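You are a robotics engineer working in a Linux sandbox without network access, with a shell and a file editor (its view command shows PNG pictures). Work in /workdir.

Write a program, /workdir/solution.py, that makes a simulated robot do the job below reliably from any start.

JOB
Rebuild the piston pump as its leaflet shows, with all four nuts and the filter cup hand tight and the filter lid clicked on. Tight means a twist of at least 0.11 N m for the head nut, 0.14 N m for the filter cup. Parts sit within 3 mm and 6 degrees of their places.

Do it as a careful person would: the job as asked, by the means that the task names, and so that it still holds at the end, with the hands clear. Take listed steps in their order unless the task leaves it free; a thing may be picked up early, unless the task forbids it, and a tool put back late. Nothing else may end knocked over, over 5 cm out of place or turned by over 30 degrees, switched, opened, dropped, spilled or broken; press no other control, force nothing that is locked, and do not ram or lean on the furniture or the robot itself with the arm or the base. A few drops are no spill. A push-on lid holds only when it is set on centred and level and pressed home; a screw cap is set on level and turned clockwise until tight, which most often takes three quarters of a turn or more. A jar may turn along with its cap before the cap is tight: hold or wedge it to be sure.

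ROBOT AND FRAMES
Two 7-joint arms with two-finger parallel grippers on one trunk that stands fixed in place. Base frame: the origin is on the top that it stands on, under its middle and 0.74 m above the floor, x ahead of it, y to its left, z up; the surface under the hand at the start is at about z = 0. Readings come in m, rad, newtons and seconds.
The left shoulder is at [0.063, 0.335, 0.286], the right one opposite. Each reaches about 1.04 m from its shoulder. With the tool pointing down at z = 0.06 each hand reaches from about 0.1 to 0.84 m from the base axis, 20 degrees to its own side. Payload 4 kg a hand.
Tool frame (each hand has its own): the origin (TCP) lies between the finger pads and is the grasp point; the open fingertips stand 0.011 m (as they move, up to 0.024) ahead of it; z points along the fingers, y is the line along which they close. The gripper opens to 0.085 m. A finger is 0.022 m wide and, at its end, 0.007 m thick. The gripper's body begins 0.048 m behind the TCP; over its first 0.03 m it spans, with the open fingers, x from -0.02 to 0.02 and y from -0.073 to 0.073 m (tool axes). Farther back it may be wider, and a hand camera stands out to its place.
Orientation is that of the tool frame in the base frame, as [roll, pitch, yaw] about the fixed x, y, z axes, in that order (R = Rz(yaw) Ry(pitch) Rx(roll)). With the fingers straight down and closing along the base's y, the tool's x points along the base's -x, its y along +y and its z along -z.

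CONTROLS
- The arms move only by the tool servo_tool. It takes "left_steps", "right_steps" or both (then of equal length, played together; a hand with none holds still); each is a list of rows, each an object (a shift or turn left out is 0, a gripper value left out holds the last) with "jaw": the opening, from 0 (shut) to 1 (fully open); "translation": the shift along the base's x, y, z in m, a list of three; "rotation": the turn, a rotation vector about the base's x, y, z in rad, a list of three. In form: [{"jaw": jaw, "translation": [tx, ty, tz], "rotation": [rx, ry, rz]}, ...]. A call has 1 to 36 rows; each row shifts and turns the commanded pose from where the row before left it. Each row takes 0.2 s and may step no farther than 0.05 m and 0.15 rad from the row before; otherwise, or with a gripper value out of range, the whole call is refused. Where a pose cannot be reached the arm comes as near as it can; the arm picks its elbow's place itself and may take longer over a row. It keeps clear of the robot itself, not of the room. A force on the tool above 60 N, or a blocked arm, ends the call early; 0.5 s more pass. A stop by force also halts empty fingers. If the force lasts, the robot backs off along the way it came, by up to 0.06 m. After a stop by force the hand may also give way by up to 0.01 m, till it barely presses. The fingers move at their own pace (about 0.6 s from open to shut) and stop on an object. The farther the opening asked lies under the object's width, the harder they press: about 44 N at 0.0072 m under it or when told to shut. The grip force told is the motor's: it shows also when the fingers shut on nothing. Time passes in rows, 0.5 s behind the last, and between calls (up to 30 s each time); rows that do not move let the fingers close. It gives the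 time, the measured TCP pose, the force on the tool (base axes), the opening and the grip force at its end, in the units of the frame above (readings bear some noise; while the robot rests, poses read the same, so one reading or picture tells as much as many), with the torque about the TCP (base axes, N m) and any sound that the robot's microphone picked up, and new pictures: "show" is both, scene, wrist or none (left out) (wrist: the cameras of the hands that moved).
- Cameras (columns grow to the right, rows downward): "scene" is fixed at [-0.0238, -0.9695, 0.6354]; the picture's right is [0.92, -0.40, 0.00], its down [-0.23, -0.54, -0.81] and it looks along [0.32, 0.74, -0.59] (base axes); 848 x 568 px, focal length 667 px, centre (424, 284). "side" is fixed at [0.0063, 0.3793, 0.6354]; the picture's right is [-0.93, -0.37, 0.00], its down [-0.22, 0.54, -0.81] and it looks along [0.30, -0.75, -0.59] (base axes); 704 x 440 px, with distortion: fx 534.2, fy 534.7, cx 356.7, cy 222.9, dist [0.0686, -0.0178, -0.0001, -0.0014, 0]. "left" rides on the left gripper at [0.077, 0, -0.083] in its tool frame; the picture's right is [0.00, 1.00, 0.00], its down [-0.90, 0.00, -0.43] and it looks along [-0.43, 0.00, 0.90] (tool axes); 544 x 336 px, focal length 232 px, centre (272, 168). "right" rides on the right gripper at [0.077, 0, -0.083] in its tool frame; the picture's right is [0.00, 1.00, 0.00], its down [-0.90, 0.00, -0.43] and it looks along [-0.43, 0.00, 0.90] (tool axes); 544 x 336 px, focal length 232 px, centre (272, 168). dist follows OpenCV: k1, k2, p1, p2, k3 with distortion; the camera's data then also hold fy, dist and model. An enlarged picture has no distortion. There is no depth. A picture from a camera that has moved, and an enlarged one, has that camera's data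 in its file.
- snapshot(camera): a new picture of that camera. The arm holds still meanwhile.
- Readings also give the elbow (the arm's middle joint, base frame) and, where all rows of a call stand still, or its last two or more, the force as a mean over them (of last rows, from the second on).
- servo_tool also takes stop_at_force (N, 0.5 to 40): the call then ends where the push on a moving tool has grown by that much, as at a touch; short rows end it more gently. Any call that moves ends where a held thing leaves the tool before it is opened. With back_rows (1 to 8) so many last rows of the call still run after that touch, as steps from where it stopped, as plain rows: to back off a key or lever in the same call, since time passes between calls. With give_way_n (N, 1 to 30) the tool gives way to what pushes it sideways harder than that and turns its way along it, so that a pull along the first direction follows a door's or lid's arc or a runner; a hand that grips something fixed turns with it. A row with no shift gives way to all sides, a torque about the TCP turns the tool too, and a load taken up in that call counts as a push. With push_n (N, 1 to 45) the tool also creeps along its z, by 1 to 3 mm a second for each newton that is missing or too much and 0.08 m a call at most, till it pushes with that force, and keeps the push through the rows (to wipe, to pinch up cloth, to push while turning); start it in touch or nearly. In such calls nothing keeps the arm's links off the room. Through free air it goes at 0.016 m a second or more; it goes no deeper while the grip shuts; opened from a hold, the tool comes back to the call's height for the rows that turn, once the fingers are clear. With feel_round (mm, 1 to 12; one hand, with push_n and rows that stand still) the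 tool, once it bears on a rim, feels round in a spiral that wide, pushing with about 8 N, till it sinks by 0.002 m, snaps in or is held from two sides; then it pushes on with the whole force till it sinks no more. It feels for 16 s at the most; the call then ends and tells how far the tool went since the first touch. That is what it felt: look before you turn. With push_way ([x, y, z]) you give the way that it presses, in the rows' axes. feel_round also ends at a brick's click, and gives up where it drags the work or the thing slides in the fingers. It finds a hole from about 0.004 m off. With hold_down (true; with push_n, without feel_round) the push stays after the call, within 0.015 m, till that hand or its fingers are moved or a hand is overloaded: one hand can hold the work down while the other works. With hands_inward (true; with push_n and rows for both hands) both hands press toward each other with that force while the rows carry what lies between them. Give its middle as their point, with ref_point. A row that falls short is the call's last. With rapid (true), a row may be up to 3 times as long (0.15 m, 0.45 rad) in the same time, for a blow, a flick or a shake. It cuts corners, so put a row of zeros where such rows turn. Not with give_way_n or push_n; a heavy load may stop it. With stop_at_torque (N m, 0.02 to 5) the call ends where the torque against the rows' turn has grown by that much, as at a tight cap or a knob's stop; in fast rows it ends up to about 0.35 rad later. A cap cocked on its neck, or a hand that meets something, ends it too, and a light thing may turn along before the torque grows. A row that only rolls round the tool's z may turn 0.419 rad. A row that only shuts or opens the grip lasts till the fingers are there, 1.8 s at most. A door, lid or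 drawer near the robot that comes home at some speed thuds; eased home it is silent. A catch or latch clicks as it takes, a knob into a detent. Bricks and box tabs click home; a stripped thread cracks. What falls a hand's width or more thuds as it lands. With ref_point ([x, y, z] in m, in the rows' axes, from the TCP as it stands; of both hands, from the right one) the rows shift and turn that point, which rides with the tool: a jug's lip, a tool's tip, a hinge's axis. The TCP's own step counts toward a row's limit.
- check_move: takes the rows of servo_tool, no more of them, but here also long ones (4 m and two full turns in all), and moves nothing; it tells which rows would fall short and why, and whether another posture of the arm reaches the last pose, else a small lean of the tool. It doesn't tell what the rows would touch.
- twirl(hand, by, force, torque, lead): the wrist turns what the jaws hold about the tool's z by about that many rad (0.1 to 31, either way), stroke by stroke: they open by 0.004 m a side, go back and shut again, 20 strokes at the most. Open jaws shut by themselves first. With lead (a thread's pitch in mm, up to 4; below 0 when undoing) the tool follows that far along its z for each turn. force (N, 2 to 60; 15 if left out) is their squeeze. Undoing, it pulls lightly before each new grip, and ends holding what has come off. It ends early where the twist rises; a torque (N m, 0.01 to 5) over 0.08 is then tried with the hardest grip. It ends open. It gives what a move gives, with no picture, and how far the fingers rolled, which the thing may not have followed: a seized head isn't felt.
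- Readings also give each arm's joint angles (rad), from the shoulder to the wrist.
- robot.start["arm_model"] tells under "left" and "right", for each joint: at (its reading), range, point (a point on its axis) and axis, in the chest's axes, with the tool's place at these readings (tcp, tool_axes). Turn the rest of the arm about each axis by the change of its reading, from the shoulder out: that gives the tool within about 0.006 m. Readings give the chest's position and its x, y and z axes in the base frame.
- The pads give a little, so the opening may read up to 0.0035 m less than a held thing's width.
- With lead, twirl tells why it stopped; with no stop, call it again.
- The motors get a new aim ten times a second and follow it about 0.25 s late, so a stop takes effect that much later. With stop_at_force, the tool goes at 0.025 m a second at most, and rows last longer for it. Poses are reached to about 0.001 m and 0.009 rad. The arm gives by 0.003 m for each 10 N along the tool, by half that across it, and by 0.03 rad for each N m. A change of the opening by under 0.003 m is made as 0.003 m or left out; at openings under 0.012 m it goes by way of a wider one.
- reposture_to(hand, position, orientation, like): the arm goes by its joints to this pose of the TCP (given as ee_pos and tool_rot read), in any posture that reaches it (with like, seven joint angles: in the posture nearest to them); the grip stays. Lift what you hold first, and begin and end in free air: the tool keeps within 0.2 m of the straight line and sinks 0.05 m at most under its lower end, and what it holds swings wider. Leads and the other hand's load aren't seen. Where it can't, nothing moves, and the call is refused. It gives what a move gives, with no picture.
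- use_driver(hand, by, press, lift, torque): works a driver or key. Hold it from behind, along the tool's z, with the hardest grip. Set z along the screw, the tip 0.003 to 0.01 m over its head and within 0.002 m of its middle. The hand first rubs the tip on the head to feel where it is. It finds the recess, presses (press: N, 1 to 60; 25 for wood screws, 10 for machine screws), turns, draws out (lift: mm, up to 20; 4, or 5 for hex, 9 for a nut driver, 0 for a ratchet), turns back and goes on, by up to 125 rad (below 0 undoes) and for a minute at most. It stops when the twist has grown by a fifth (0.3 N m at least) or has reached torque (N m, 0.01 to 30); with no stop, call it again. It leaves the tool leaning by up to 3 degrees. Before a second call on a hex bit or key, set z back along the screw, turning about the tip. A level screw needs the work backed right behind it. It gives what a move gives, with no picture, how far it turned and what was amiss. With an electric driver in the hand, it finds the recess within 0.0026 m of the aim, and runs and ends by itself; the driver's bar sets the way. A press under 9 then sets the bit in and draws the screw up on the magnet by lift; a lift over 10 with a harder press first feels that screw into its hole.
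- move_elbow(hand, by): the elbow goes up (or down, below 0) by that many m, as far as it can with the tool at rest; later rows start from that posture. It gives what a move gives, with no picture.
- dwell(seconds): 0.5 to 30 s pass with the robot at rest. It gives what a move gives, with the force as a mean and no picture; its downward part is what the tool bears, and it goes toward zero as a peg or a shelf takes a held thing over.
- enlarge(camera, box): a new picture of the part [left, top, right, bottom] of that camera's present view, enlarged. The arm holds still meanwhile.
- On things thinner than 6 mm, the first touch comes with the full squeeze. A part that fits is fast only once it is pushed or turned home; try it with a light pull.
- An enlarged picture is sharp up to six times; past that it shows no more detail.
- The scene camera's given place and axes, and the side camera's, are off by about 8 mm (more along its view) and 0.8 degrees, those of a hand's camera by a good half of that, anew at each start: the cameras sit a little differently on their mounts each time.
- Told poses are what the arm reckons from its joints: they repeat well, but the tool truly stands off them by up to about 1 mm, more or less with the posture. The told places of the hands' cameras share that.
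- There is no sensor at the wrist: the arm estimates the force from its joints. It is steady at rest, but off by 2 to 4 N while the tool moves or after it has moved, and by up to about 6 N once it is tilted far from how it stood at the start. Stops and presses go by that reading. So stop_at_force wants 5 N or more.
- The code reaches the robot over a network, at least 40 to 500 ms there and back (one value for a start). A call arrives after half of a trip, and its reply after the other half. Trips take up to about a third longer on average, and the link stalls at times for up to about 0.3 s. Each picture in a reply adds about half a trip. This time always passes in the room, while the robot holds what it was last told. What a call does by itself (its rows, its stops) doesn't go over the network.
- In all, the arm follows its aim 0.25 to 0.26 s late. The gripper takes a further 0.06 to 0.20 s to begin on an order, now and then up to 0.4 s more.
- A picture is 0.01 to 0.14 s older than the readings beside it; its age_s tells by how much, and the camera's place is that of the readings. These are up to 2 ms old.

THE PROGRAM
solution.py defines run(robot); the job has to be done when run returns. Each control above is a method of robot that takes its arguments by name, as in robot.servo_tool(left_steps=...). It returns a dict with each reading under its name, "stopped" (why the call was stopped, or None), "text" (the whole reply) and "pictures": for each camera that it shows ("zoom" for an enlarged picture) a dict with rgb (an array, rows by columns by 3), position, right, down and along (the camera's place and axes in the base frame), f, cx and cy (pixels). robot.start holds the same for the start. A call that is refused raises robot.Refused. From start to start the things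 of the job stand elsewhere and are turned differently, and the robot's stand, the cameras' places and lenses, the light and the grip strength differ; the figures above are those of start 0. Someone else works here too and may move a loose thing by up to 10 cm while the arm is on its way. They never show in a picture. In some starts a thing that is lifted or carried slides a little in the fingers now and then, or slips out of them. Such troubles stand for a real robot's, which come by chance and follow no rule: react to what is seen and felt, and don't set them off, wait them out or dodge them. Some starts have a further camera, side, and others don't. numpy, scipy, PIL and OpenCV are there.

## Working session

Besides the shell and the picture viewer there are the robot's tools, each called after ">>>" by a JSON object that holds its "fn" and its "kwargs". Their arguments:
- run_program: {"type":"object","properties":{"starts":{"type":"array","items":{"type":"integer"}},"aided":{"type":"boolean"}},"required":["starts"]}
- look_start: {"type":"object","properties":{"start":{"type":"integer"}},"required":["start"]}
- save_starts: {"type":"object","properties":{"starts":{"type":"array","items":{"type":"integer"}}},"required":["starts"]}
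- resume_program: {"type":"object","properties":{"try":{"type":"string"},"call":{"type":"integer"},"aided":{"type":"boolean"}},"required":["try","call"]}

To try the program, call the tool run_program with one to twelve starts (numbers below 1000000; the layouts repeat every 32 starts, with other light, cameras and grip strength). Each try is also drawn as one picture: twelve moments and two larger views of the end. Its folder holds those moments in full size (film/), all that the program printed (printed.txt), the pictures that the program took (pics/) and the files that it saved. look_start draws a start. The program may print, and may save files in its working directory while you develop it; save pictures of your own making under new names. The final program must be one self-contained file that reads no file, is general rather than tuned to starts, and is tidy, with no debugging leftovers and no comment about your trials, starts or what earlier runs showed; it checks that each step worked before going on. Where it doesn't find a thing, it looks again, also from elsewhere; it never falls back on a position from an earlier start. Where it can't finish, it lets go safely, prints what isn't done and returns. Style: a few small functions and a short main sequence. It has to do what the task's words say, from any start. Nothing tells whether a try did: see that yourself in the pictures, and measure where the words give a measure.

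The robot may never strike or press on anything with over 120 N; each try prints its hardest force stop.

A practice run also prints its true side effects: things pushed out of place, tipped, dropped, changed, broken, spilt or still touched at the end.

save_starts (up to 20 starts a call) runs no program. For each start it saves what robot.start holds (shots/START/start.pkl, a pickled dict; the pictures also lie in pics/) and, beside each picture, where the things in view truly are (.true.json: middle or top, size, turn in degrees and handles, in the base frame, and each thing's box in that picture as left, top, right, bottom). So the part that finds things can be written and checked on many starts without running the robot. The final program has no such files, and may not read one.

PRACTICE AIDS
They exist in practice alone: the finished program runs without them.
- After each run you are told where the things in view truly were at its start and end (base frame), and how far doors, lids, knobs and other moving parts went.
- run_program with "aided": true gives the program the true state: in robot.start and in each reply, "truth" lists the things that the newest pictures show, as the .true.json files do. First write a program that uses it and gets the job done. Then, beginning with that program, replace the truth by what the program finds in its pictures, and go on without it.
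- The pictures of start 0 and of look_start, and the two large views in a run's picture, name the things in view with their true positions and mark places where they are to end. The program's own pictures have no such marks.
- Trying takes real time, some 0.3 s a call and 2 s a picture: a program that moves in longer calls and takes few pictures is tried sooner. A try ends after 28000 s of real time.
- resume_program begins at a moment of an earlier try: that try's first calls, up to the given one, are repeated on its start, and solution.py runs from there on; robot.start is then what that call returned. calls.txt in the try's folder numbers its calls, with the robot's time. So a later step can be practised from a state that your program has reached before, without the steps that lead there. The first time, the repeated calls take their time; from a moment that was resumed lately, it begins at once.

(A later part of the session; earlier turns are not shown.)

```bash
cd /workdir; sed -n 1,420p src/f_job.py
```

```text
# ---------------------------------------------------------------- the bench

# Polar stations (wrist distance, bearing, lean) from which the hand camera sees the whole bench.
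SURVEY = [(290, -1.55, 0), (300, -0.9, 0), (370, -0.72, 0.33), (370, -0.2, 0.3), (300, -0.25, 0), (300, 0.4, 0),
          (363, 0.33, 0.33), (345, 0.8, 0.47), (389, 1.28, 0.3), (300, 1.05, 0), (270, 1.72, 0)]
WIDE = (136, 32, 408, 200)
HOVER = 60


class Bench:
    """What the robot knows of the pump and the things round it, and how the hand moves among them."""

    def __init__(self, arm):
        self.arm, self.pump, self.things, self.surveys = arm, Thing(CRANKCASE, None), [], 0
        self.load = self.taken = None        # the thing in the fingers, and how it sat there at first (tool frame)
        self.fixed, self.calibrated, self.fell_at = [POLE], False, None
        self.wanted, self.tried = list(PARTS), []        # tried: the things that the hand has set out to pick up

    def survey(self, sought=None):
        """Looks the whole bench over, each time from other places than the last."""
        for _ in range(4):
            turn, height = ((0, 400), (-0.22, 370), (0.2, 385))[self.surveys % 3]
            self.surveys += 1
            views = self.sweep(turn, height)
            if not self.find_pump(views):
                continue
            views += self.look_round(self.pump.middle if self.fell_at is None else self.fell_at)
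            if self.calibrated or self.calibrate(views):
                return self.take_stock(views, sought)
        raise Trouble("the crankcase was not found")

    def take_stock(self, views, sought):
        leaflet, self.fell_at = find_leaflet(views, self.pump.where), None
        for view in views:
            view.screens += leaflet + [self.pump, POLE]
        parts = [part for part in find(views, self.wanted) if self.pump.distance([part.middle]) > 0]
        self.things = leaflet + parts + find(views, [NUT_BLOCK]) + find(views, [PISTON_BLOCK])
        if sum(part.kind is sought and part.score > 0.6 for part in parts) < self.wanted.count(sought):
            known = [thing for thing in self.obstacles() if thing.score > 0.55 and thing.kind in PARTS and
                     thing.kind is not sought]
            self.things += find_tumbled(views, sought, self.pump, known + leaflet + [POLE])

    def sweep(self, turn, height):
        arm, views = self.arm, []
        arm.swing(arm.raised(arm.station(), height))
        arm.grip(OPEN)
        arm.relax()
        for radius, way, lean in SURVEY[::1 if arm.station()[1] < 0 else -1]:
            arm.swing((radius, min(way + turn, 1.72), height, 0, lean))
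            views.append(arm.picture(WIDE))
        return views

    def find_pump(self, views):
        found = [thing for view in views for thing in find([view], [self.pump.kind]) if thing.score > 0.35]
        if found:
            best = max(found, key=lambda thing: thing.score)
            turn = 0 if self.pump.where is None else round(wrap(self.pump.yaw - best.yaw) / np.pi) * np.pi
            self.pump.where = moved(best.where, turn=turn * UP)
        return bool(found)

    def look_round(self, spot):
        """Views of this spot from three sides, or from as near to it as the hand can get."""
        views = []
        for side, height in ((2.0, 250), (0, 205), (-2.0, 250)):
            yaw = bearing(spot - self.arm.shoulder) + side
            options = [(np.hypot(x, y), OPEN, hand_pose((spot[0] + x, spot[1] + y, height), yaw))
                       for x in range(-150, 151, 50) for y in range(-150, 151, 50)]
            with contextlib.suppress(Trouble):
                self.travel(choose(self, options, least=15))
            views.append(self.arm.picture((136, 52, 408, 220)))
        return views

    def calibrate(self, views):
        """Finds how the camera sits on the hand, from views of the crankcase all round and one of the fingers.

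        The black pulley then tells which way round the crankcase stands.
        """
        arm, pump = self.arm, self.pump
        arm.grip(15)
        shape, front = pads(arm.width), (10, 0, 12)
        own = arm.close_up(apply(arm.tool, np.vstack(shape.corners)), 12)
        own.screens = []
        hand, score = fit_near(own, shape, own.tool)
        mount, where = fit_mount([view for view in views if view.shows(pump.where[None, :3, 3])[0]], pump.kind.shape,
                                 pump.where, apply(inv(CAMERA), front), apply(inv(own.camera) @ hand, front))
        self.calibrated = score > 0.5 and all(refine([view], pump.kind.shape, where)[1] > 0.35 for view in views[-3:])
        if self.calibrated:
            for view in views:
                view.camera = view.told @ mount
            wheel = PULLEY.shape.middle + [(x, 0, z) for x in (-16, 0, 16) for z in (5, 20)]
            ways_round = where, moved(where, turn=np.pi * UP)
            arm.mount, pump.where = mount, min(ways_round, key=lambda way: brightness(views[-3:], apply(way, wheel)))
        return self.calibrated

    def best(self, kind):
        """The likeliest thing of this kind. Those far from the pump may belong to another kit, small ones above all."""
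        def rank(thing):
            beyond = max(norm(thing.middle[:2] - self.pump.middle[:2]) - 335, 0)
            return thing.score - beyond / 600 - (kind in (NUT, VALVE)) * min(beyond / 60, 0.25)

        def tries(thing):
            return sum(other.kind is kind and other.covers(thing) for other in self.tried)

        found = [thing for thing in self.things if thing.kind is kind and rank(thing) > 0.28 + 0.05 * bool(tries(thing))
                 and norm((thing.middle - self.arm.shoulder)[:2]) > 95]
        return max(found, key=lambda thing: rank(thing) - 0.1 * tries(thing), default=None)

    def obstacles(self):
        return self.things + self.fixed + [self.pump, Thing(PULLEY, self.pump.where)]

    def gaps(self, points, but=None):
        """How far the points keep from the bench's top and from each thing near them."""
        low, high = points.min(0), points.max(0)
        things = [thing for thing in self.obstacles() if thing.score > (0.45 if thing.kind in PARTS else 0.35)
                  and norm(np.clip(thing.middle, low, high) - thing.middle) < thing.kind.shape.radius + 25
                  and not (but and thing.kind in PARTS and thing.covers(but))]
        return np.array([low[2]] + [thing.distance(points) for thing in things])

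    def route(self, goal, opening):
        """Polar stations that lead over everything in the way to above the pose. The hand rolls without lean."""
        arm = self.arm
        points = hand_points(round(max(arm.width, opening or 0)))
        if self.load:
            points = np.r_[points, self.load.corners]
        ends = [arm.station(), arm.polar(goal)]
        if abs(ends[1][3] - ends[0][3]) > 1.5:
            ends[1:1] = [end * (1, 1, 1, 1, 0) for end in ends]
        for height in range(int(self.pump.kind.shape.top + points[:, 2].max()) + 18, 400, 30):
            stations = [arm.raised(end, height) for end in ends]
            if all(self.gaps(apply(tool, points)).min() > 15 for tool in arm.arc(stations)):
                break
        return stations

    def travel(self, goal, opening=None):
        """Moves to above the pose, and comes down to it feeling for what isn't known."""
        arm = self.arm
        arm.relax()
        stations = self.route(goal, opening)
        arrived = arm.swing(*stations, opening=opening)
        if arrived and arm.relax():
            arrived = arm.swing(stations[-1])
        if arrived and stations[-1][2] > goal[2, 3] + 5:
            arrived = arm.swing(arm.polar(goal), stop_at_force=14)
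        self.check_load()
        if not arrived or norm((goal - arm.tool)[:3, 3]) > 12:
            raise Trouble("the hand's way was blocked")

    def check_load(self):
        if self.load and not self.arm.holds(self.load.width(np.eye(4)), 9):
            name, self.load, self.fell_at = self.load.kind.name, None, self.arm.tool[:3, 3]
            raise Trouble(f"the {name} left the fingers")

    def release(self):
        self.load = None
        self.arm.grip(self.arm.width + 9)

    def measure_load(self):
        """Looks how the load sits in the fingers, in which it may have slid and turned. Gives the tool's pose."""
        self.check_load()
        load, shape = self.load, self.load.kind.shape
        view = self.arm.close_up(apply(self.arm.tool, load.corners), 8)
        view.screens.append(self.pump)
        last, held = view.tool @ load.where, view.tool @ self.taken
        where, load.score = refine([view], shape, search(view, shape, [last], 5), FREE, held=held)
        if load.score < 0.55:
            slid = [moved(held, -drop * UP, turn * view.tool[:3, 1])
                    for drop in np.arange(-6, 18, 2) for turn in (0, -0.1, 0.1, -0.22, 0.22)]
            other, score = refine([view], shape, search(view, shape, slid, 2), FREE, held=held)
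            if score > load.score + 0.03:
                where, load.score = other, score
        if load.score > 0.33:
            load.where = inv(view.tool) @ where
        return view.tool

    def measure_pump(self, *screens):
        """Fits the pump's pose from close by and gives the view. Where it has been moved, finds it again."""
        arm, pump = self.arm, self.pump
        top = pump.kind.shape.top
        view = arm.close_up(apply(pump.where, [(*corner, z) for corner in DECK for z in (top - 84, top + 10)]), 10)
        view.screens += screens
        where, score = refine([view], pump.kind.shape, search(view, pump.kind.shape, [pump.where], 6), FLAT)
        view.screens = view.screens[:1]
        if score > 0.4:
            pump.where = where
            return view
        arm.swing(arm.raised(arm.station(), 340))
        if not self.find_pump([arm.picture((70, 0, 474, 250))]):
            self.survey()


# ---------------------------------------------------------------- picking up

def with_tips_at(tips, thing):
    return tips @ pose(-fingertip(thing.width(tips)) * UP)


def kept_above(tips, thing, down, margin):
    """The fingertips' pose, drawn back so that they keep off what the thing stands on, or will, with that side down."""
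    reach = np.abs(down @ tips[:3, :2]) @ (11.25, thing.width(tips) / 2 + 13)
    return moved(tips, -max(tips[:3, 3] @ down + reach + margin - (thing.corners @ down).max(), 0) * down)


def spins(kind):
    """The turns about its axis at which a thing can be gripped, each with a cost."""
    return [(spin, 12 * (kind is NUT) * abs(np.sin(3 * spin)))
            for spin in np.arange(0, 6.2, LYING if kind.period == np.pi else np.pi / 12)]


def upright_grasps(thing):
    """Tool poses with the fingers on both sides of the thing. A leaning finger holds with its lower corner."""
    leans = (0.12, -0.12, 0.22, -0.22, 0.3, -0.3, 0.38, -0.38, 0.46, 0.54, 0.62, 0.7, -0.56, -0.7, 0.85, 1)
    holds = [(0, 0), (0, 6), (0, -6)] + [(lean, np.clip(20 * lean, -6, 6)) for lean in leans]
    for (spin, cost), (lean, across) in itertools.product(spins(thing.kind), holds):
        tips = thing.where @ hand_pose((thing.kind.tips + 5 * abs(np.sin(lean))) * UP, spin, lean)
        cost += abs(across) / 2 + 40 * (not -0.4 < lean < 0.8)
        yield with_tips_at(kept_above(tips @ pose((across, 0, 0)), thing, -UP, 0.6), thing), cost


def righting_grasps(thing):
    """Tool poses for a fallen thing. Fingers that lean over it can turn it by up to a quarter; others only move it."""
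    kind, middle = thing.kind, thing.middle
    straights = [thing.where @ hand_pose(kind.shape.middle, spin) for spin, _ in spins(kind)]
    slope = min(abs(straight[2, 1]) for straight in straights)
    holds = [(lean, rise, 5 * np.sin(lean)) for lean in (1.1, 1, 0.7, 0.35, 0, -0.2, -0.36) for rise in (-6, -2, 15)]
    holds += [(lean, -4, across) for lean in (0.35, 0.15, 0, -0.15, -0.36) for across in (9, -9)]
    for straight, (lean, rise, across) in itertools.product(straights, holds):
        if abs(straight[2, 1]) > slope + 0.15 or thing.corners[:, 2].max() < middle[2] + rise + 5:
            continue
        tilt = wrap(lean_of(straight) - 0.3) + 0.3
        turn = tilt if tilt < 1.85 else tilt - LYING
        turn *= abs(lean - turn) < 0.72
        tips = moved(straight @ pose(turn=(0, lean - tilt, 0)), rise * UP + across * heading(yaw_of(straight)))
        down = tips[:3, :3] @ (-np.sin(lean - turn), 0, np.cos(lean - turn))
        tips = kept_above(tips, thing, down, kind.tips + 6 if kind is PISTON and turn else 1)
        cost = 6 + rise + 15 * (abs(across) > 5) + 40 * abs(straight[2, 1]) + (25 * abs(lean - turn) if turn else 100)
        yield with_tips_at(kept_above(tips, thing, -UP, 1.2), thing), cost


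def grasps(thing):
    """The tool poses in which the thing can be gripped, each with a cost."""
    return righting_grasps(thing) if thing.tilt > 0.45 else upright_grasps(thing)


def choose(bench, options, but=None, least=1.2):
    """Of these options (cost, opening, tool poses), the first pose of the easiest one that keeps clear of other things."""
    arm, roll = bench.arm, bench.arm.station()[3]

    def crowding(opening, tool):
        floor, *gaps = bench.gaps(apply(tool, hand_points(round(opening))), but)
        if floor < 0.5 or min(gaps, default=least) < least:
            return np.inf
        return min((np.maximum(14 - np.array(gaps), 0) ** 2).sum() / 12, 30) + 30 * max(1 - min(gaps, default=1), 0)

    def cheapest(entries, count):
        return sorted((entry for entry in entries if entry[0] < np.inf), key=lambda entry: entry[0])[:count]

    options = cheapest(((cost + sum(map(arm.strain, tools)) + abs(arm.polar(tools[0])[3] - roll), opening, tools)
                        for cost, opening, *tools in options), 320)
    for _, opening, tools in cheapest(((cost + sum(crowding(opening, tool) for tool in tools), opening, tools)
                                       for cost, opening, tools in options), 30):
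        if all(arm.reaches(*bench.route(tool, opening), arm.polar(tool)) for tool in tools):
            return tools[0]
    raise Trouble("the hand finds no way to the place")


def recognise(bench, thing):
    """Makes sure of a thing from close by. Gives the tool's pose."""
    view, kind = bench.arm.close_up(thing.corners, 13), thing.kind
    view.screens.append(bench.pump)
    seen = identify([view], kind, thing.middle, thing.yaw, 10, kind.tilts) if thing.foot < 20 else replace(thing)
    where, seen.score = refine([view], kind.shape, seen.where)
    seen.score *= norm((where - seen.where)[:3, 3]) < 6
    if kind in BULKY and (seen.score < 0.62 or thing.tilt > 0.1):
        seen = max(seen, tumbled([view], thing, 12), key=lambda one: one.score + 0.05 * (one is seen))
    if seen.score < 0.42:
        bench.things.remove(thing)
        raise Trouble(f"the {kind.name} is not where it was seen")
    thing.where = seen.where
    return view.tool


def as_gripped(thing, tool):
    """The thing's pose in the tool frame, once the fingers have centred it and turned it square to them."""
    held = inv(tool) @ thing.where
    spin = bearing(held[1]) - np.pi / 2
    held = held @ pose(turn=(wrap(4 * spin) / 4 if thing.kind.period == np.pi else spin) * UP)
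    return moved(held, (0, -apply(held, thing.kind.shape.middle)[1], 0))


def pick(bench, thing):
    """Hovers over the thing and takes it. Where a finger meets something, it tries another way round."""
    arm, kind, blocked, above = bench.arm, thing.kind, [], None

    def option(tool, cost=0):
        width = thing.width(tool)
        cost += 15 * (width > 70) + sum(15 * (tool[:3, 1] @ way) ** 4 for way in blocked)
        return cost if width < OPEN - 3 else np.inf, min(width + 12, OPEN), tool

    bench.tried.append(thing)
    for _ in range(8):
        tool = choose(bench, itertools.starmap(option, grasps(thing)), thing, least=-9)
        width, opening = thing.width(tool), option(tool)[1]
        if above is None or norm(turn_between(above, tool)) > 0.6:
            bench.travel(moved(tool, HOVER * UP), opening)
            above = recognise(bench, thing)
            continue
        arm.glide(moved(tool, 25 * UP), above)
        if arm.shift(-25 * UP, step=5, stop_at_force=8) or arm.tool[2, 3] < tool[2, 3] + 1.5:
            arm.grip(width - 12)
            if arm.holds(width):
                bench.taken = as_gripped(thing, arm.close_up(thing.corners, 8).tool)
                bench.load = Thing(kind, bench.taken)
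                bench.things.remove(thing)
                if kind is PLATE and 8 < thing.foot < 20:
                    bench.fixed.append(Thing(PLATE_REST, PLATE_REST.resting(thing.middle * (1, 1, 0), thing.yaw)))
                arm.shift(40 * UP, step=15)
                return bench.check_load()
            arm.grip(opening)
        arm.shift(HOVER * UP)
        above, blocked = None, blocked + [tool[:3, 1]]
    raise Trouble(f"the {kind.name} could not be gripped")


def free_spots(bench, room):
    """The places round the pump that have most room, each with a cost for what it lacks of this much."""
    things = [thing for thing in bench.obstacles() if thing.score > 0.35]
    grid = bench.pump.where[:3, 3] + list(itertools.product(range(-200, 161, 40), range(-260, 261, 40), [0]))
    found = [(max(room - min(thing.distance([at + 5 * UP]) for thing in things), 0), at)
             for at in grid if 260 < norm((at - bench.arm.shoulder)[:2]) < 600]
    return sorted(found, key=lambda spot: spot[0])[:24]


def ways_to_lay(bench):
    """Options for putting the load on a free spot: upright if the grip allows, else so that it can be righted next."""
    load, opening = bench.load, bench.arm.width + 9
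    upright = np.arctan2(load.where[0, 2], -load.where[2, 2])
    for tilt in np.array([0, 1, -1, 2]) * LYING:
        if not -0.75 < wrap(upright + tilt) < 1.2 or (load.kind is PISTON and not tilt):
            continue
        tool = hand_pose((0, 0, 0), 0, wrap(upright + tilt))
        laid = Thing(load.kind, tool @ load.where)
        regrip = inv(tool) @ min(grasps(laid), key=lambda grasp: grasp[1] + laid.width(grasp[0]))[0]
        for (cost, at), yaw in itertools.product(free_spots(bench, load.kind.shape.radius + 40), np.arange(12) * np.pi / 6):
            tool = hand_pose((0, 0, 0), yaw, wrap(upright + tilt))
            laid = Thing(load.kind, tool @ load.where)
            tool = moved(tool, at - (*laid.middle[:2], laid.foot))
            if tilt:
                yield cost / 2, opening, tool, tool @ regrip
            else:
                yield cost / 2, opening, tool


def set_down(bench):
    """Puts the load on the bench, so that it can be gripped anew."""
    arm, load = bench.arm, bench.load
    bench.measure_load()
    bench.travel(moved(choose(bench, ways_to_lay(bench)), 25 * UP))
    laid = Thing(load.kind, bench.measure_load() @ load.where)
    arm.shift(-(laid.foot + 3) * UP, step=2, stop_at_force=9)
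    bench.check_load()
    bench.things.append(Thing(load.kind, arm.tool @ load.where))
    bench.release()
    arm.shift(HOVER * UP, step=10)


# ---------------------------------------------------------------- putting together

FIRST_ROLL, STROKE = 2.6, 5 * np.pi / 3       # after such a stroke back, the fingers meet a nut's flats again


@dataclass
class Step:
    kind: Kind
    seat: tuple             # where the part's foot ends, in the pump's frame
    entry: float            # the foot's height where it first meets the pump
    release: float          # and where the fingers let go
    fasten: object = None
    put_in: bool = False
    turn: float = 0         # how the part is turned on its seat


def placing_pose(bench, step, height, turn=None):
    """The tool pose that puts the load's foot over its seat at this height."""
    seat = pose((*step.seat[:2], height), (step.turn if turn is None else turn) * UP)
    return bench.pump.where @ seat @ inv(bench.load.where)


def ways_to_place(bench, step):
    """Options for putting the load in. A part that has just been righted is stood up and looked at first."""
    for quarter in range(0, 4, 2 if step.release < 120 else 1):
        tool = placing_pose(bench, step, step.release, quarter * np.pi / 2)
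        if (-0.7 if step.kind is PISTON else -0.42) < lean_of(tool) < 0.8:
            yield 20 * (quarter % 2), bench.arm.width + 9, tool


def fetch(bench, step):
    """Gets the step's part into the fingers, in a grip with which it can be put in."""
    for _ in range(7):
        if not bench.load:
            if not bench.best(step.kind):
                raise Trouble(f"no {step.kind.name} was found")
            pick(bench, bench.best(step.kind))
        try:
            tool = choose(bench, ways_to_place(bench, step))
            step.turn = round(bearing((inv(bench.pump.where) @ tool @ bench.load.where)[:, 0]) / LYING) * LYING
            return
        except Trouble:
            set_down(bench)
    raise Trouble(f"the {step.kind.name} cannot be held so that it goes in")


def bring(bench, step):
    """Carries the load to the pump and lines it up just over its place."""
    arm, clear = bench.arm, max(bench.pump.kind.shape.top + 16, step.entry + 10)
    for _ in range(4):
        above = placing_pose(bench, step, clear)
        bench.travel(moved(above, -50 * heading(yaw_of(above))))
        tool = bench.measure_load()
        if bench.load.score < 0.33:
            raise Trouble(f"the {step.kind.name} was not recognised in the fingers")
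```

```bash
cd /workdir; sed -n '421,$p' src/f_job.py
```

```text
        if bench.measure_pump(Thing(step.kind, tool @ bench.load.where)):
            break
    else:
        raise Trouble("the pump was not recognised")
    above = placing_pose(bench, step, clear)
    arm.glide(above, tool)
    arm.glide(placing_pose(bench, step, step.entry + 4), above, stop_at_force=10)


def line_up(bench, step, height):
    """Corrects the hand's pose until the load is seen straight over its seat."""
    for _ in range(4):
        tool = bench.measure_load()
        goal = placing_pose(bench, step, height)
        shift, turn = (goal - tool)[:3, 3], turn_between(tool, goal)
        if norm(shift[:2]) < 0.45 and norm(turn) * step.kind.shape.radius < 0.6:
            return
        bench.arm.shift(0.8 * shift, 0.8 * turn)


def lower(bench, step):
    """Lowers the load into its place. Where it catches, it feels round for the way or lines up anew."""
    arm, overrun = bench.arm, 0 if step.kind in (PISTON, FILTER) else 3

    def to_go():
        bench.check_load()
        return (inv(bench.pump.where) @ arm.tool @ bench.load.where)[:3, 3] - (*step.seat[:2], step.release)

    def undisturbed():
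        before = bench.load.corners
        bench.measure_load()
        return bench.load.score > 0.33 and np.abs(bench.load.corners - before).max() < 2

    line_up(bench, step, step.entry + 4)
    for attempt in range(5):
        free = arm.shift(-min(to_go()[2] + overrun, 8) * UP, step=1, stop_at_force=7)
        if free and to_go()[2] > 5:
            free = undisturbed() and arm.shift((3 - to_go()[2]) * UP, step=5, stop_at_force=12)
        if free and to_go()[2] + overrun > 1:
            arm.shift(-(to_go()[2] + overrun) * UP, step=1, stop_at_force=7)
        bench.measure_load()
        gap, guided = to_go()[2], step.entry - step.release - 6        # from there on it slides home by itself
        if gap < max(2 + (attempt > 1), min(guided, 8 + 12 * attempt)) and norm(to_go()[:2]) < 3:
            return
        if max(guided, 2) < gap < guided + 7.5 and attempt % 2:
            arm.play([{}, {}], push_n=9, feel_round=3, push_way=[0, 0, -1])
        else:
            arm.shift(5 * UP)
            line_up(bench, step, to_go()[2] + step.release)
    raise Trouble(f"the {step.kind.name} does not go into its place")


def seen_on_pump(bench, step):
    """Draws the hand back and gives the part as it is seen over its seat, or None."""
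    arm, kind, shape = bench.arm, step.kind, CROWN if step.kind is PISTON else step.kind.shape
    for turn in (0, 0.9, -0.9):
        seat = bench.pump.where @ pose(step.seat)
        goal = hand_pose(apply(seat, (0, 0, max(step.entry - step.seat[2], 10) + 75)), yaw_of(arm.tool) + turn)
        if turn or abs(lean_of(arm.tool)) > 0.15 or norm((goal - arm.tool)[:2, 3]) > 30:
            bench.travel(choose(bench, [(0, arm.width, moved(goal, turn=k * UP)) for k in (0, 2, -2)]))
        else:
            arm.shift(max(goal[2, 3] - arm.tool[2, 3], 0) * UP)
        view = bench.measure_pump(Thing(kind, seat))
        if view:
            view.screens += [] if kind is PISTON else [bench.pump]
            guesses = [bench.pump.where @ pose((*step.seat[:2], height), spin * UP)
                       for height in np.arange(step.seat[2], step.entry + 3, 1.5)
                       for spin in np.arange(6 if kind is NUT else 1) * np.pi / 18]
            where, score = refine([view], shape, search(view, shape, guesses, 1), reaches=(3, 2, 2))
            if score > 0.45 and norm(apply(inv(bench.pump.where), where[:3, 3])[:2] - step.seat[:2]) < 2.5:
                return Thing(kind, where)


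def stroke(arm, kind, pitch, free):
    """Turns the gripped part clockwise as far as the wrist goes: the free turn in one go, then bit by bit.

    Tells whether it is tight. The cup then stops the turn again and again; a nut's corners pry the fingers apart.
    """
    narrowest, stops = arm.width, 0
    options = {} if kind is NUT else {"stop_at_torque": 0.35}
    for _ in range(20):
        room = arm.station()[3] - (FIRST_ROLL - STROKE)
        if room < 0.15:
            return False
        turn = min(room, max(free, np.pi / 6))
        stops = 0 if arm.shift(-turn * pitch * (free > 0) * UP, -turn * UP, swing=0.21, **options) else stops + 1
        free -= room - (arm.station()[3] - (FIRST_ROLL - STROKE))
        narrowest = min(narrowest, arm.width)
        if stops == 3 or (kind is NUT and arm.width > narrowest + 0.95):
            return True
        if "out of reach" in arm.reading["text"]:
            break
    arm.grip(arm.width + 12)
    raise Trouble(f"the wrist could not turn the {kind.name}")


def screw_down(bench, step, part):
    """Screws the part down, stroke by stroke, until it is tight."""
    arm, kind, size = bench.arm, step.kind, part.width(part.where)
    pitch, tips = (1 / (2 * np.pi), 9) if kind is NUT else (1.5 / (2 * np.pi), 15)      # pitch per rad
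    foot = np.clip(part.foot + 1.5, step.seat[2], step.release)
    free = (foot - step.seat[2]) / pitch - 1.2
    radius, way = arm.polar(hand_pose(part.middle, 0))[:2]
    roll = FIRST_ROLL - (way + FIRST_ROLL - part.yaw) % (kind.period or 0.01)
    station = np.array([radius, way, foot + tips + fingertip(size), roll, 0])
    arm.relax()
    arm.swing(arm.raised(station, arm.tool[2, 3]), opening=size + 12)
    arm.swing(station, stop_at_force=12)
    for _ in range(int(free / STROKE) + 5):
        arm.grip(size - 12)
        if not arm.holds(size):
            arm.grip(size + 12)
            raise Trouble(f"the {kind.name} could not be gripped for turning")
        tight = stroke(arm, kind, pitch, free)
        arm.grip(size + 12)
        if tight:
            return
        arm.shift(0 * UP, STROKE * UP, swing=0.21)
        free, roll = free - (roll - FIRST_ROLL + STROKE), FIRST_ROLL
    raise Trouble(f"the {kind.name} does not get tight")


def press_home(bench, step, part):
    """Presses on the lid's middle with the shut fingertips until it has clicked."""
    arm = bench.arm
    top = apply(part.where, (0, 0, 18))
    bench.travel(hand_pose(top + (fingertip(0) + 12) * UP, yaw_of(arm.tool)), 0)
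    for force in (32, 40):
        arm.shift(-30 * UP, step=1.6, stop_at_force=force)
        arm.shift(15 * UP, step=5)
        if "snap" in arm.heard:
            return
    raise Trouble("the lid did not click")


STEPS = ([Step(CYLINDER, (0, 0, 50), 134, 50), Step(PISTON, (0, 0, 24), 55, 47), Step(PLATE, (0, 0, 94), 134, 94)]
         + [Step(VALVE, (*pocket, 98), 102, 98) for pocket in POCKETS] + [Step(HEAD, (0, 0, 102), 134, 102)]
         + [Step(NUT, (*stud, 122), 134, 128, screw_down) for stud in STUDS]
         + [Step(CUP, (0, 0, 128), 137, 133, screw_down), Step(FILTER, (0, 0, 139), 158, 141.5),
            Step(LID, (0, 0, 153), 158, 154, press_home)])


def install(bench, step):
    """Puts the step's part in, unless it is there already, fastens it and checks that it sits in its place."""
    def height_of(part):
        if not part:
            step.put_in = False
            raise Trouble(f"the {step.kind.name} is not seen on the pump")
        return part.where[2, 3] - bench.pump.where[2, 3]

    if bench.load or not step.put_in:
        step.put_in = False
        fetch(bench, step)
        bring(bench, step)
        step.put_in, bench.arm.heard = True, ""        # even if it slips now, it may drop into its place
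        lower(bench, step)
        bench.release()
    part = seen_on_pump(bench, step)
    if height_of(part) > (step.release if step.fasten else step.seat[2]) + 3.3:
        step.put_in = False
        bench.things.append(part)
        pick(bench, part)
        raise Trouble(f"the {step.kind.name} caught on its way down")
    if step.fasten:
        step.fasten(bench, step, part)
        part = seen_on_pump(bench, step)
        if height_of(part) > step.seat[2] + 3.3:
            raise Trouble(f"the {step.kind.name} is not down on its seat")
    bench.pump.add(Thing(step.kind, bench.pump.where @ pose(step.seat, (part.yaw - bench.pump.yaw) * (step.kind is NUT) * UP)))
    bench.wanted.remove(step.kind)


def persevere(bench, step):
    """Does the step. After trouble it looks the bench over and tries again, in the end with a new grip."""
    for attempt in range(7):
        try:
            if attempt > 1 and bench.load:
                step.put_in = False
                set_down(bench)
            if attempt and not bench.load and not step.put_in:
                bench.survey(step.kind)
            return install(bench, step)
        except (Trouble, bench.arm.robot.Refused) as trouble:
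            print(f"Trouble: {trouble}.")
    raise Trouble(f"the {step.kind.name} could not be fitted")


def park(arm):
    """Swings the idle arm out of the way."""
    here = arm.raised(arm.station(), 390) - (40, 0, 0, 0, 0)
    arm.swing(here, (400, 0.9, 400, here[3], 0))


def run(robot):
    bench, steps = Bench(Arm(robot, "right")), list(STEPS)
    try:
        park(Arm(robot, "left"))
        bench.survey()
        while steps:
            persevere(bench, steps[0])
            steps.pop(0)
    except (Trouble, robot.Refused) as trouble:
        print(f"Stopped: {trouble}. Not done: {', '.join(step.kind.name for step in steps)}.")
        if bench.load:
            with contextlib.suppress(Trouble, robot.Refused):
                set_down(bench)
    bench.arm.swing(bench.arm.raised(bench.arm.station(), 320))
```

```bash
cd /workdir; cat dev/x_flip.py; cat dev/wrap.py; ls runs | tail -15
```

```text
def truth_of(kind):
    return [(np.array(t['centre']) * 1e3, t.get('tilt'), [k for k in t if k not in ('name', 'centre', 'yaw', 'box')][:0]) for t in SPY[0].truth if t['name'] == kind.name and 'centre' in t]
def install(bench, step):
    fetch(bench, step); bench.measure_load(); log('RESULT held', step.kind.name, 'score %.2f' % bench.load.score); set_down(bench)
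_grasps = grasps
def persevere(bench, step):
    global grasps
    arm = bench.arm; rng = np.random.default_rng(int(abs(arm.lens['f']) * 1000))
    order = FLIPS[:]; rng.shuffle(order)
    for n, i in enumerate(order):
        step = STEPS_ALL[i]; kind = step.kind
        try:
            log('STEP', i, kind.name, 'call', SPY[0].n, 'real %.0f' % (time.time() - T0))
            thing = bench.best(kind)
            if not thing: log('RESULT none', kind.name); continue
            def steep(t):
                for spin, cost in spins(t.kind):
                    for lean in (0.7, 0.85, 1.0):
                        tips = t.where @ hand_pose(t.kind.shape.middle, spin, lean)
                        yield with_tips_at(kept_above(tips, t, -UP, 1), t), cost + 60 * (1 - lean)
            grasps = steep
            try: pick(bench, thing)
            finally: grasps = _grasps
            lean = -rng.uniform(*LEANS)
            bench.travel(choose(bench, [(c + rng.uniform(0, 20), 60, hand_pose(at + 125 * UP, y, lean)) for c, at in free_spots(bench, 90) for y in np.arange(12) * np.pi / 6], least=5))
            bench.load = None; arm.grip(OPEN); bench.fell_at = arm.tool[:3, 3]
        except Trouble as e:
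            log('RESULT setup failed', kind.name, e)
            if bench.load: set_down(bench)
            continue
        for attempt in range(5):
            try:
                if attempt > 1 and bench.load: set_down(bench)
                if not bench.load: bench.survey(kind)
                log(' truth', truth_of(kind)); install(bench, step); break
            except Trouble as e: log('PRINT', e)
        else:
            log('RESULT FAILED', kind.name)
            if bench.load: bench.release()
STEPS_ALL = STEPS[:]; del STEPS[1:]
FLIPS = [2, 5, 10, 12]; LEANS = 1.0, 1.4


# ================= development wrapper
import pickle, time, traceback, os
np.set_printoptions(suppress=True, precision=2, linewidth=220)
LOGF = open('log.txt', 'w'); SHOTS = []; NV = [0]; SPY = [None]
def log(*a): LOGF.write(' '.join(str(x) for x in a) + '\n'); LOGF.flush()
def print(*a): log('PRINT', *a)
class Spy:
    def __init__(s, r): s.r = r; s.start = r.start; s.Refused = r.Refused; s.n = 0; s.truth = []
    def __getattr__(s, n):
        def f(**k):
            s.n += 1
            if time.time() - T0 > LIMIT: raise TimeoutError('real time limit')
            try: r = getattr(s.r, n)(**k)
            except s.Refused as e: log('REFUSED', n, e); raise
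            if n == 'enlarge':
                s.truth = r.get('truth', []); SHOTS.append(dict(r['pictures']['zoom'], truth=s.truth))
            elif n == 'check_move':
                if 'fall short' in r['text']: log('  #%d' % s.n, 'check', r['text'][:300].replace('\n', ' | '))
            elif 'clock' in r:
                o = {a: b for a, b in k.items() if 'steps' not in a}
                extra = [l for l in r['text'].split('\n') if not l.startswith(('left', 'right_', 'chest', 'clock', 'right joints', 'truth'))]
                log('  #%d' % s.n, r['clock'], n[:5], len(k.get('right_steps', [])), o or '', np.array(r['right_ee_pos']) * 1e3, 'F', r['right_wrist_force'], 'Mz', r['right_moment'][2], 'w', '%.1f' % (r['right_gripper_width'] * 1e3), r['right_grasp_force'], '|q', np.array(r['right_joint angles']), 'el', r['right_elbow'][2], '|', *extra)
            return r
        return f
def show(v, shape, where, name):
    im = v.rgb.astype(np.uint8).copy()
    for p in v.edges(shape, where)[1]: cv2.circle(im, tuple((p * 16).round().astype(int).tolist()), 10, (0, 255, 0), -1, cv2.LINE_AA, 4)
    NV[0] += 1; cv2.putText(im, '%d %s' % (NV[0], name), (4, 14), 0, 0.5, (255, 255, 0)); cv2.imwrite('v%03d.jpg' % NV[0], im[..., ::-1]); return NV[0]
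def desc(w): return '%s yaw %.1f tilt %s' % (w[:3, 3], np.degrees(bearing(w[:, 0])), np.degrees(w[:2, 2]))
_refine = refine; LASTS = [0]
def refine(views, shape, where, freedom=LEVEL, reaches=(6, 4, 3, 2, 2), held=None):
    w, s = _refine(views, shape, where, freedom, reaches, held)
    caller = __import__('sys')._getframe(1); who = caller.f_code.co_name
    if who in ('seen_on_pump', 'measure_pump', 'measure_load', 'recognise'):
        n = show(views[0], shape, w, who + ' %.2f' % s)
        log(' fit', n, who, desc(w), 'score %.2f' % s, '' if held is None else 'off %s' % (apply(w, shape.middle) - apply(held, shape.middle)))
    return w, s
_identify = identify
def identify(views, kind, at, yaw, reach, tilts):
    t = _identify(views, kind, at, yaw, reach, tilts)
    if __import__('sys')._getframe(1).f_code.co_name != 'find':
        log(' fit', 'hover', kind.name, desc(t.where), 'moved', t.middle - at, 'score %.2f' % t.score, 'SIDE %d' % (t.tilt / LYING), ['%.2f' % _identify(views, kind, at, yaw, reach, [k]).score for k in tilts if len(tilts) > 1])
    return t
_tumbled = tumbled
def tumbled(views, near, reach):
    t = _tumbled(views, near, reach); n = show(views[0], t.kind.shape, t.where, 'tumbled %.2f' % t.score) if len(views) == 1 else ''
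    log(' fit', n, 'tumbled', t.kind.name, t.middle, 'tilt %.2f foot %.1f score %.2f' % (t.tilt, t.foot, t.score)); return t
_fit_near = fit_near
def fit_near(view, shape, where):
    w, s = _fit_near(view, shape, where); log(' calib fingers %.2f' % s, show(view, shape, w, 'fingers')); return w, s
_fit_mount = fit_mount
def fit_mount(views, shape, where, told, seen):
    m, w = _fit_mount(views, shape, where, told, seen); q = apply(inv(m), told)
    log(' calib', seen / seen[2] * q[2] - q, '%.1f' % (seen[2] - q[2]), ['%.2f' % edge_equations(v, shape, w, 2)[3] for v in views]); return m, w
_survey = Bench.survey
def survey(self, sought=None):
    a = len(SHOTS); log('SURVEY'); _survey(self, sought)
    pickle.dump(dict(shots=SHOTS[a:], mount=self.arm.mount), open('survey%d.pkl' % self.surveys, 'wb'))
    log(' mount', self.arm.mount[:3, 3], turn_between(np.eye(4), self.arm.mount) * 1e3, 'pump', desc(self.pump.where))
    for k in [*dict.fromkeys(self.wanted), NUT_BLOCK, PISTON_BLOCK, LEAFLET]:
        log(' found', k.name, *['%.2f@%.0f,%.0f,%.0f%s' % (t.score, *t.middle, '(%.1f)' % t.tilt if t.tilt else '') for t in self.things if t.kind is k and (t.score > 0.4 or k is LEAFLET)])
Bench.survey = survey
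KK = {k.name: k for k in PARTS + [NUT_BLOCK, PISTON_BLOCK, LEAFLET]}
_persevere = persevere
def persevere(bench, step):
    i = [s is step for s in STEPS].index(True); sh = bench.pump.kind.shape
    log('STEP', i, step.kind.name, 'call', SPY[0].n, 'real %.0f' % (time.time() - T0)); del SHOTS[:]
    pickle.dump(dict(step=i, mount=bench.arm.mount, shoulder=bench.arm.shoulder, lens=bench.arm.lens, pump=(sh.solids, sh.marks, bench.pump.where), things=[(t.kind.name, t.where, t.score) for t in bench.things], surveys=bench.surveys), open('state%d.pkl' % i, 'wb'))
    try: return _persevere(bench, step)
    finally:
        if KEEP: pickle.dump(SHOTS, open('shots%d.pkl' % i, 'wb'))
if NOSCREW:
    for _s in [s for s in STEPS if s.kind is NUT][NOSCREW - 1:]: _s.fasten, _s.seat = None, (*_s.seat[:2], 128)
_run = run; T0 = time.time()
def run(robot):
    SPY[0] = robot = Spy(robot)
    try:
        if not RESUME: return _run(robot)
        S = pickle.loads(RESUME); arm = Arm.__new__(Arm); arm.heard = ''; arm.robot, arm.side, arm.mount, arm.shoulder, arm.lens = robot, 'right', S['mount'], S['shoulder'], S['lens']
        arm.call('dwell', seconds=0.5); bench = Bench(arm); bench.calibrated, bench.surveys, bench.wanted = True, S['surveys'], PARTS[S['step']:]
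        bench.pump = Thing(replace(CRANKCASE, shape=Shape(*S['pump'][:2])), S['pump'][2]); bench.things = [Thing(KK[n], w, s) for n, w, s in S['things'] if n in KK]
        if 'experiment' in globals(): return experiment(bench, S['step'])
        for step in STEPS[S['step']:LAST]: persevere(bench, step)
    except Exception: log('CRASH', traceback.format_exc())
    finally: log('END real %.0f' % (time.time() - T0))
036_start125
036_start85
037_start110
038_start110
038_start14
038_start46
039_start110
040_start102
040_start110
040_start113
040_start115
040_start116
040_start119
040_start121
040_start125
```

```bash
cd /workdir; cat src/a_geom.py src/d_find.py
```

```text
"""Rebuilds the piston pump with the right arm and its hand camera.

Lengths are in mm, angles in rad and poses are 4 x 4 matrices in the base frame.
"""
import contextlib
import functools
import itertools
from dataclasses import dataclass, replace

import cv2
import numpy as np
from scipy import ndimage
from scipy.spatial.transform import Rotation

# ---------------------------------------------------------------- geometry

UP = np.array([0.0, 0.0, 1.0])
inv, norm = np.linalg.inv, np.linalg.norm


def pose(at=(0, 0, 0), turn=(0, 0, 0)):
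    matrix = np.eye(4)
    matrix[:3, :3], matrix[:3, 3] = cv2.Rodrigues(np.array(turn, float))[0], at
    return matrix


def apply(matrix, points):
    return np.asarray(points) @ matrix[:3, :3].T + matrix[:3, 3]


def moved(matrix, shift=(0, 0, 0), turn=(0, 0, 0)):
    """The pose turned about its own origin and shifted, both in base axes."""
    return pose(matrix[:3, 3] + shift, turn) @ pose(-matrix[:3, 3]) @ matrix


def turn_between(a, b):
    return Rotation.from_matrix(b[:3, :3] @ a[:3, :3].T).as_rotvec()


def wrap(angle):
    return (angle + np.pi) % (2 * np.pi) - np.pi


def heading(angle):
    return np.array([np.cos(angle), np.sin(angle), 0.0])


def bearing(vector):
    return np.arctan2(vector[1], vector[0])


def disc(width, x=0, y=0, sides=32):
    angles = np.arange(sides) * 2 * np.pi / sides
    return np.c_[x + width / 2 * np.cos(angles), y + width / 2 * np.sin(angles)]


def slab(length, width, cut=0, x=0, y=0):
    """A rectangle with its corners cut."""
    a, b = length / 2, width / 2
    half = [(a, b - cut), (a - cut, b), (cut - a, b), (-a, b - cut)] if cut else [(a, b), (-a, b)]
    return np.r_[half, -np.array(half)] + (x, y)


class Shape:
    """Convex upright prisms (outline, bottom, top), and outlines (outline, height, facing) on their faces."""

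    def __init__(self, solids, marks=()):
        self.solids, self.marks = list(solids), list(marks)
        self.corners = [np.array([(*p, z) for p in outline for z in ends]) for outline, *ends in solids]
        self.top = max(top for _, _, top in solids)
        bulks = [np.ptp(corners, axis=0).prod() for corners in self.corners]
        self.middle = np.average([corners.mean(0) for corners in self.corners], 0, bulks)
        self.radius = norm(np.vstack(self.corners) - self.middle, axis=1).max()
        self.planes, rows = [], []

        def edge(a, b, face, other, limb=False):
            count = max(1, round(norm(b - a) / (0.35 + self.radius / 22)))
            for t in (np.arange(count) + 0.5) / count:
                rows.append(np.r_[a + t * (b - a), (b - a) / norm(b - a), face, other, limb])

        for outline, bottom, top in solids:
            flat = np.c_[outline, np.zeros(len(outline))]
            ahead = np.roll(flat, -1, 0)
            sides = np.cross(ahead - flat, UP) / norm(ahead - flat, axis=1)[:, None]
            self.planes.append((np.r_[sides, [UP, -UP]], np.r_[(sides * flat).sum(1), top, -bottom]))
            for a, b, side, before in zip(flat, ahead, sides, np.roll(sides, 1, 0)):
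                edge(a + top * UP, b + top * UP, UP, side)
                edge(a + bottom * UP, b + bottom * UP, -UP, side)
                edge(a + bottom * UP, a + top * UP, side, before, len(outline) > 8)
        for outline, height, facing in marks:
            flat = np.c_[outline, np.full(len(outline), height)]
            for a, b in zip(flat, np.roll(flat, -1, 0)):
                edge(a, b, facing * UP, facing * UP)
        self.edges = np.array(rows)

    def hides(self, points, eye):
        """Which points lie behind the shape, seen from the eye (all in the shape's frame)."""
        hidden = np.zeros(len(points), bool)
        for normals, offsets in self.planes:
            start, rate = points @ normals.T - offsets + 0.1, (eye - points) @ normals.T + 1e-9
            enter = np.where(rate < 0, -start / rate, 0).max(1)
            hidden |= np.maximum(enter, 0) < np.where(rate > 0, -start / rate, 1).min(1)
        return hidden

    def distance(self, points):
        """About how far the nearest of the points is from the shape (below 0 inside it)."""
        return min((points @ normals.T - offsets).max(1).min() for normals, offsets in self.planes)

    def visible_edges(self, eye):
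        """Points on the edges that the eye sees, and the edges' directions there."""
        points, along, face, other, limb = np.split(self.edges, [3, 6, 9, 12], axis=1)
        front, other_front = ((eye - points) * face).sum(1) > 0, ((eye - points) * other).sum(1) > 0
        seen = np.where(limb[:, 0] > 0, front != other_front, front | other_front)
        seen[seen] = ~self.hides(points[seen], eye)
        return points[seen], along[seen]


# ---------------------------------------------------------------- finding things

CELL, CORNER, CELLS = 2, np.array([-120, -860]), (420, 620)
LEVELS = (0, 11.5)      # a part stands on the bench or on one of the blocks


def paint_map(views, paint, height):
    """A plan of the bench that tells how much of this paint the views show at this height."""
    bench = np.median(np.log([view.rgb[::8, ::8] + 10 for view in views]), (0, 1, 2))
    plane = np.array([[CELL, 0, CORNER[0]], [0, CELL, CORNER[1]], [0, 0, height], [0, 0, 1]])
    total = 0
    for view in views:
        tint = np.log(cv2.GaussianBlur(view.rgb, None, 0.7) + 10) - bench
        likeness = np.clip((tint @ np.transpose(paint)).min(2), 0, 1)
        clear = np.ones(likeness.shape, np.float32)
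        for corners in (apply(screen.where, solid) for screen in view.screens for solid in screen.kind.shape.corners):
            if apply(inv(view.camera), corners)[:, 2].min() > 5:
                cv2.fillConvexPoly(clear, cv2.convexHull(view.project(corners).astype(np.int32)), 0)
        lens = np.c_[view.focal * np.eye(3, 2), np.r_[view.centre, 1]]
        total += cv2.warpPerspective(np.dstack([likeness * clear, clear]).astype(np.float32),
                                     lens @ inv(view.camera)[:3] @ plane, CELLS,
                                     flags=cv2.INTER_LINEAR | cv2.WARP_INVERSE_MAP)
    return total[..., 0] / np.maximum(total[..., 1], 1)


def spots(views, kind, count, yaws, tilt=UPRIGHT):
    """The places (x, y, yaw, strength) where a patch of the kind's paint has the outline of its main body."""
    outline, _, top = kind.shape.solids[0]
    half = int(norm(outline, axis=1).max() / CELL) + 8
    plan = paint_map(views, kind.paint, 0.7 * np.ptp(outline[:, 1]) if tilt == LYING else top)
    responses = []
    for yaw in yaws:
        corners = apply(pose(turn=yaw * UP), kind.shape.corners[0])[::2, :2] / CELL + half
        inside = cv2.fillConvexPoly(np.zeros((2 * half + 1,) * 2), (corners * 16).astype(np.int32), 1, shift=4)
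        gap = ndimage.distance_transform_edt(1 - inside)
        ring = (gap > 1.5) & (gap < 6)
        responses.append(cv2.filter2D(plan, -1, inside / inside.sum() - ring / ring.sum(), borderType=0))
    best, turn = np.max(responses, 0), np.argmax(responses, 0)
    rows, columns = np.nonzero((best == ndimage.maximum_filter(best, half)) & (best > 0.12))
    found = np.c_[np.c_[columns, rows] * CELL + CORNER, yaws[turn[rows, columns]], best[rows, columns]]
    return found[np.argsort(-found[:, 3])[:count]]


def best_views(views, thing):
    """The views that show most of the thing, the nearest first."""
    shares = np.array([view.shows(thing.corners).mean() for view in views])
    views = [view for view, share in zip(views, shares) if share >= max(0.9 * shares.max(), 0.4)]
    return sorted(views, key=lambda view: -view.scale(thing.middle))


def identify(views, kind, at, yaw, reach, tilts):
    """The thing of this kind near the place that agrees best with the views, on whichever level and side it lies."""
    found = [Thing(kind, kind.resting(np.r_[at[:2], 0], yaw, tilts[0]), 0.0)]
    views = best_views(views, found[0])
    for level, tilt in itertools.product(LEVELS if kind in PARTS else [0], tilts if views else []):
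        where, fine = kind.resting(np.r_[at[:2], level], yaw, tilt), np.arange(-4, 5) * 1.5 / kind.shape.radius
        for turns in (np.arange(30) * np.pi / 15, fine) if tilt == LYING else [fine if kind.period else [0]]:
            middle = apply(where, kind.shape.middle)
            where = search(views[0], kind.shape, [pose(middle, turn * UP) @ pose(-middle) @ where for turn in turns], reach)
        where, score = refine(views, kind.shape, where, FLAT)
        found.append(Thing(kind, where, score * (1 - 0.028 * tilt)))
    return max(found, key=lambda thing: thing.score)


def tumbled(views, near, reach):
    """Like identify, for a thing near this one that may lean or lie any way up, on the bench or high on the pump."""
    def evidence(thing):
        edges = sum(len(view.edges(shape, thing.where)[0]) for view in views)
        return (thing.score - 0.3) * edges ** 0.5 * (1 - 0.03 * thing.tilt) * (0.9 * level - 5 < thing.foot < level + 55)

    kind, shape, views, guesses = near.kind, near.kind.shape, best_views(views, near), [[near.where]]
    level = near.foot * (near.foot > 40)
    if not views:
        return Thing(kind, near.where, 0.0)
    for tilt in np.linspace(0, np.pi, 9):
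        for spin in np.linspace(0, kind.period, max(round(2.5 * kind.period * np.sin(tilt)), 1), endpoint=False):
            guesses.append([kind.resting((*near.middle[:2], level), k * np.pi / 12, tilt, spin) for k in range(24)])
    found = [Thing(kind, *refine(views[:3], shape, search(view, shape, turned, reach), FREE, (14, 10, 7, 5)))
             for turned in guesses for view in views[:2]]
    found = [Thing(kind, *refine(views, shape, thing.where, FREE)) for thing in sorted(found, key=evidence)[-8:]]
    return max(found, key=evidence)


def find(views, kinds):
    """The things of these kinds that the views may show, the likeliest first. Those listed rule out others in their places."""
    found, kept, sure = [], [], []
    for kind, tilt in [(kind, tilt) for kind in dict.fromkeys(kinds) for tilt in kind.tilts if tilt != UPSIDE_DOWN]:
        yaws = np.arange(0, kind.period, 0.1) if kind.period > 1.1 else np.zeros(1)
        for x, y, yaw, strength in spots(views, kind, 10 + 3 * kinds.count(kind), yaws, tilt):
            found.append(identify(views, kind, (x, y), yaw, 12, [tilt]))
            found[-1].score *= min(1, 0.5 + strength) * (0.87 if tilt else 1)
    for thing in sorted(found, key=lambda thing: -thing.score):
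        alike = [other for other in kept if other.kind is thing.kind]
        if thing.score > 0.25 and not any(other.covers(thing) for other in sure + alike):
            kept.append(thing)
            sure += [thing] if len(alike) < kinds.count(thing.kind) else []
    return kept


def find_tumbled(views, kind, pump, known):
    """Fits the kind, any way up, to the pump's top and to patches of its paint that known things don't account for."""
    places = [Thing(kind, kind.resting((x, y, 0), yaw)) for x, y, yaw, _ in spots(views, kind, 20, np.arange(0, 3.1, 0.2))]
    places = [place for place in places if kind in BULKY and not any(other.covers(place) for other in known)]
    found = [tumbled(views, place, 22) for place in places[:6]]
    deck = max(top for outline, _, top in pump.kind.shape.solids if np.ptp(outline) > 40)
    for level in {deck, pump.kind.shape.top if kind in BULKY else deck}:
        thing = tumbled(views, Thing(kind, kind.resting((*pump.middle[:2], level), pump.yaw)), 32)
        found += [thing] if thing.score > 0.45 and pump.distance([thing.middle]) > 0 else []
    return [replace(thing, score=0.85 * thing.score) for thing in found]


def find_leaflet(views, pump):
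    """The leaflet stands on a wedge behind the pump and faces the robot; it is found by its lower edge."""
    found = spots(views, LEAFLET, 9, np.arange(-0.3, 0.31, 0.03))
    found = sorted(found[(found[:, 3] > 0.2) & (found[:, 0] > pump[0, 3])], key=lambda spot: norm(spot[:2] - pump[:2, 3]))
    return [Thing(LEAFLET, pose((x, y, 0), yaw * UP)) for x, y, yaw, _ in found[:1]]
```

```bash
cd /workdir; for s in 102 110; do echo == $s; grep -nE "STEP|RESULT|PRINT|CRASH| truth" runs/040_start$s/log.txt | cut -c1-200; done; grep -n "check" runs/040_start102/log.txt | head -20 | cut -c1-330
```

```text
== 102
35:STEP 10 filter cup call 36 real 164
40:RESULT setup failed filter cup the hand's way was blocked
41:STEP 5 cylinder head call 41 real 181
88:CRASH Traceback (most recent call last):
== 110
35:STEP 10 filter cup call 36 real 161
40:RESULT setup failed filter cup the hand's way was blocked
41:STEP 5 cylinder head call 41 real 178
47:RESULT setup failed cylinder head the hand's way was blocked
48:STEP 12 filter lid call 47 real 184
92: truth [(array([177., 167.,   9.]), 0, [])]
102:RESULT held filter lid score 0.86
111:STEP 2 valve plate call 117 real 471
154: truth [(array([401.,  39.,   4.]), 180, [])]
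238:RESULT held valve plate score 0.87
36:  #37 check right hand would fall short: row 18, 19, 20 (row 18: the arm would meet the robot's body; short by 0.042 m and 0.209 rad; no clear posture reaches the last pose from here; it does with the tool turned by [-0.07, 0.122, 0.227] rad about the base axes)
50:  #52 check right hand would fall short: row 15, 16, 17 (row 15: joint 6 at its end (1 is at the shoulder); short by 0.037 m and 0.175 rad; no clear posture reaches the last pose from here; it does with the tool turned by [0.192, 0.052, -0.175] rad about the base axes)
51:  #53 check right hand would fall short: row 11, 12, 13, 14, 15, 16, 17, 18 (row 11: the arm would meet the other arm; short by 0.009 m and 0.017 rad; no clear posture reaches the last pose from here; it does with the tool turned by [0.035, -0.07, 0.244] rad about the base axes)
```

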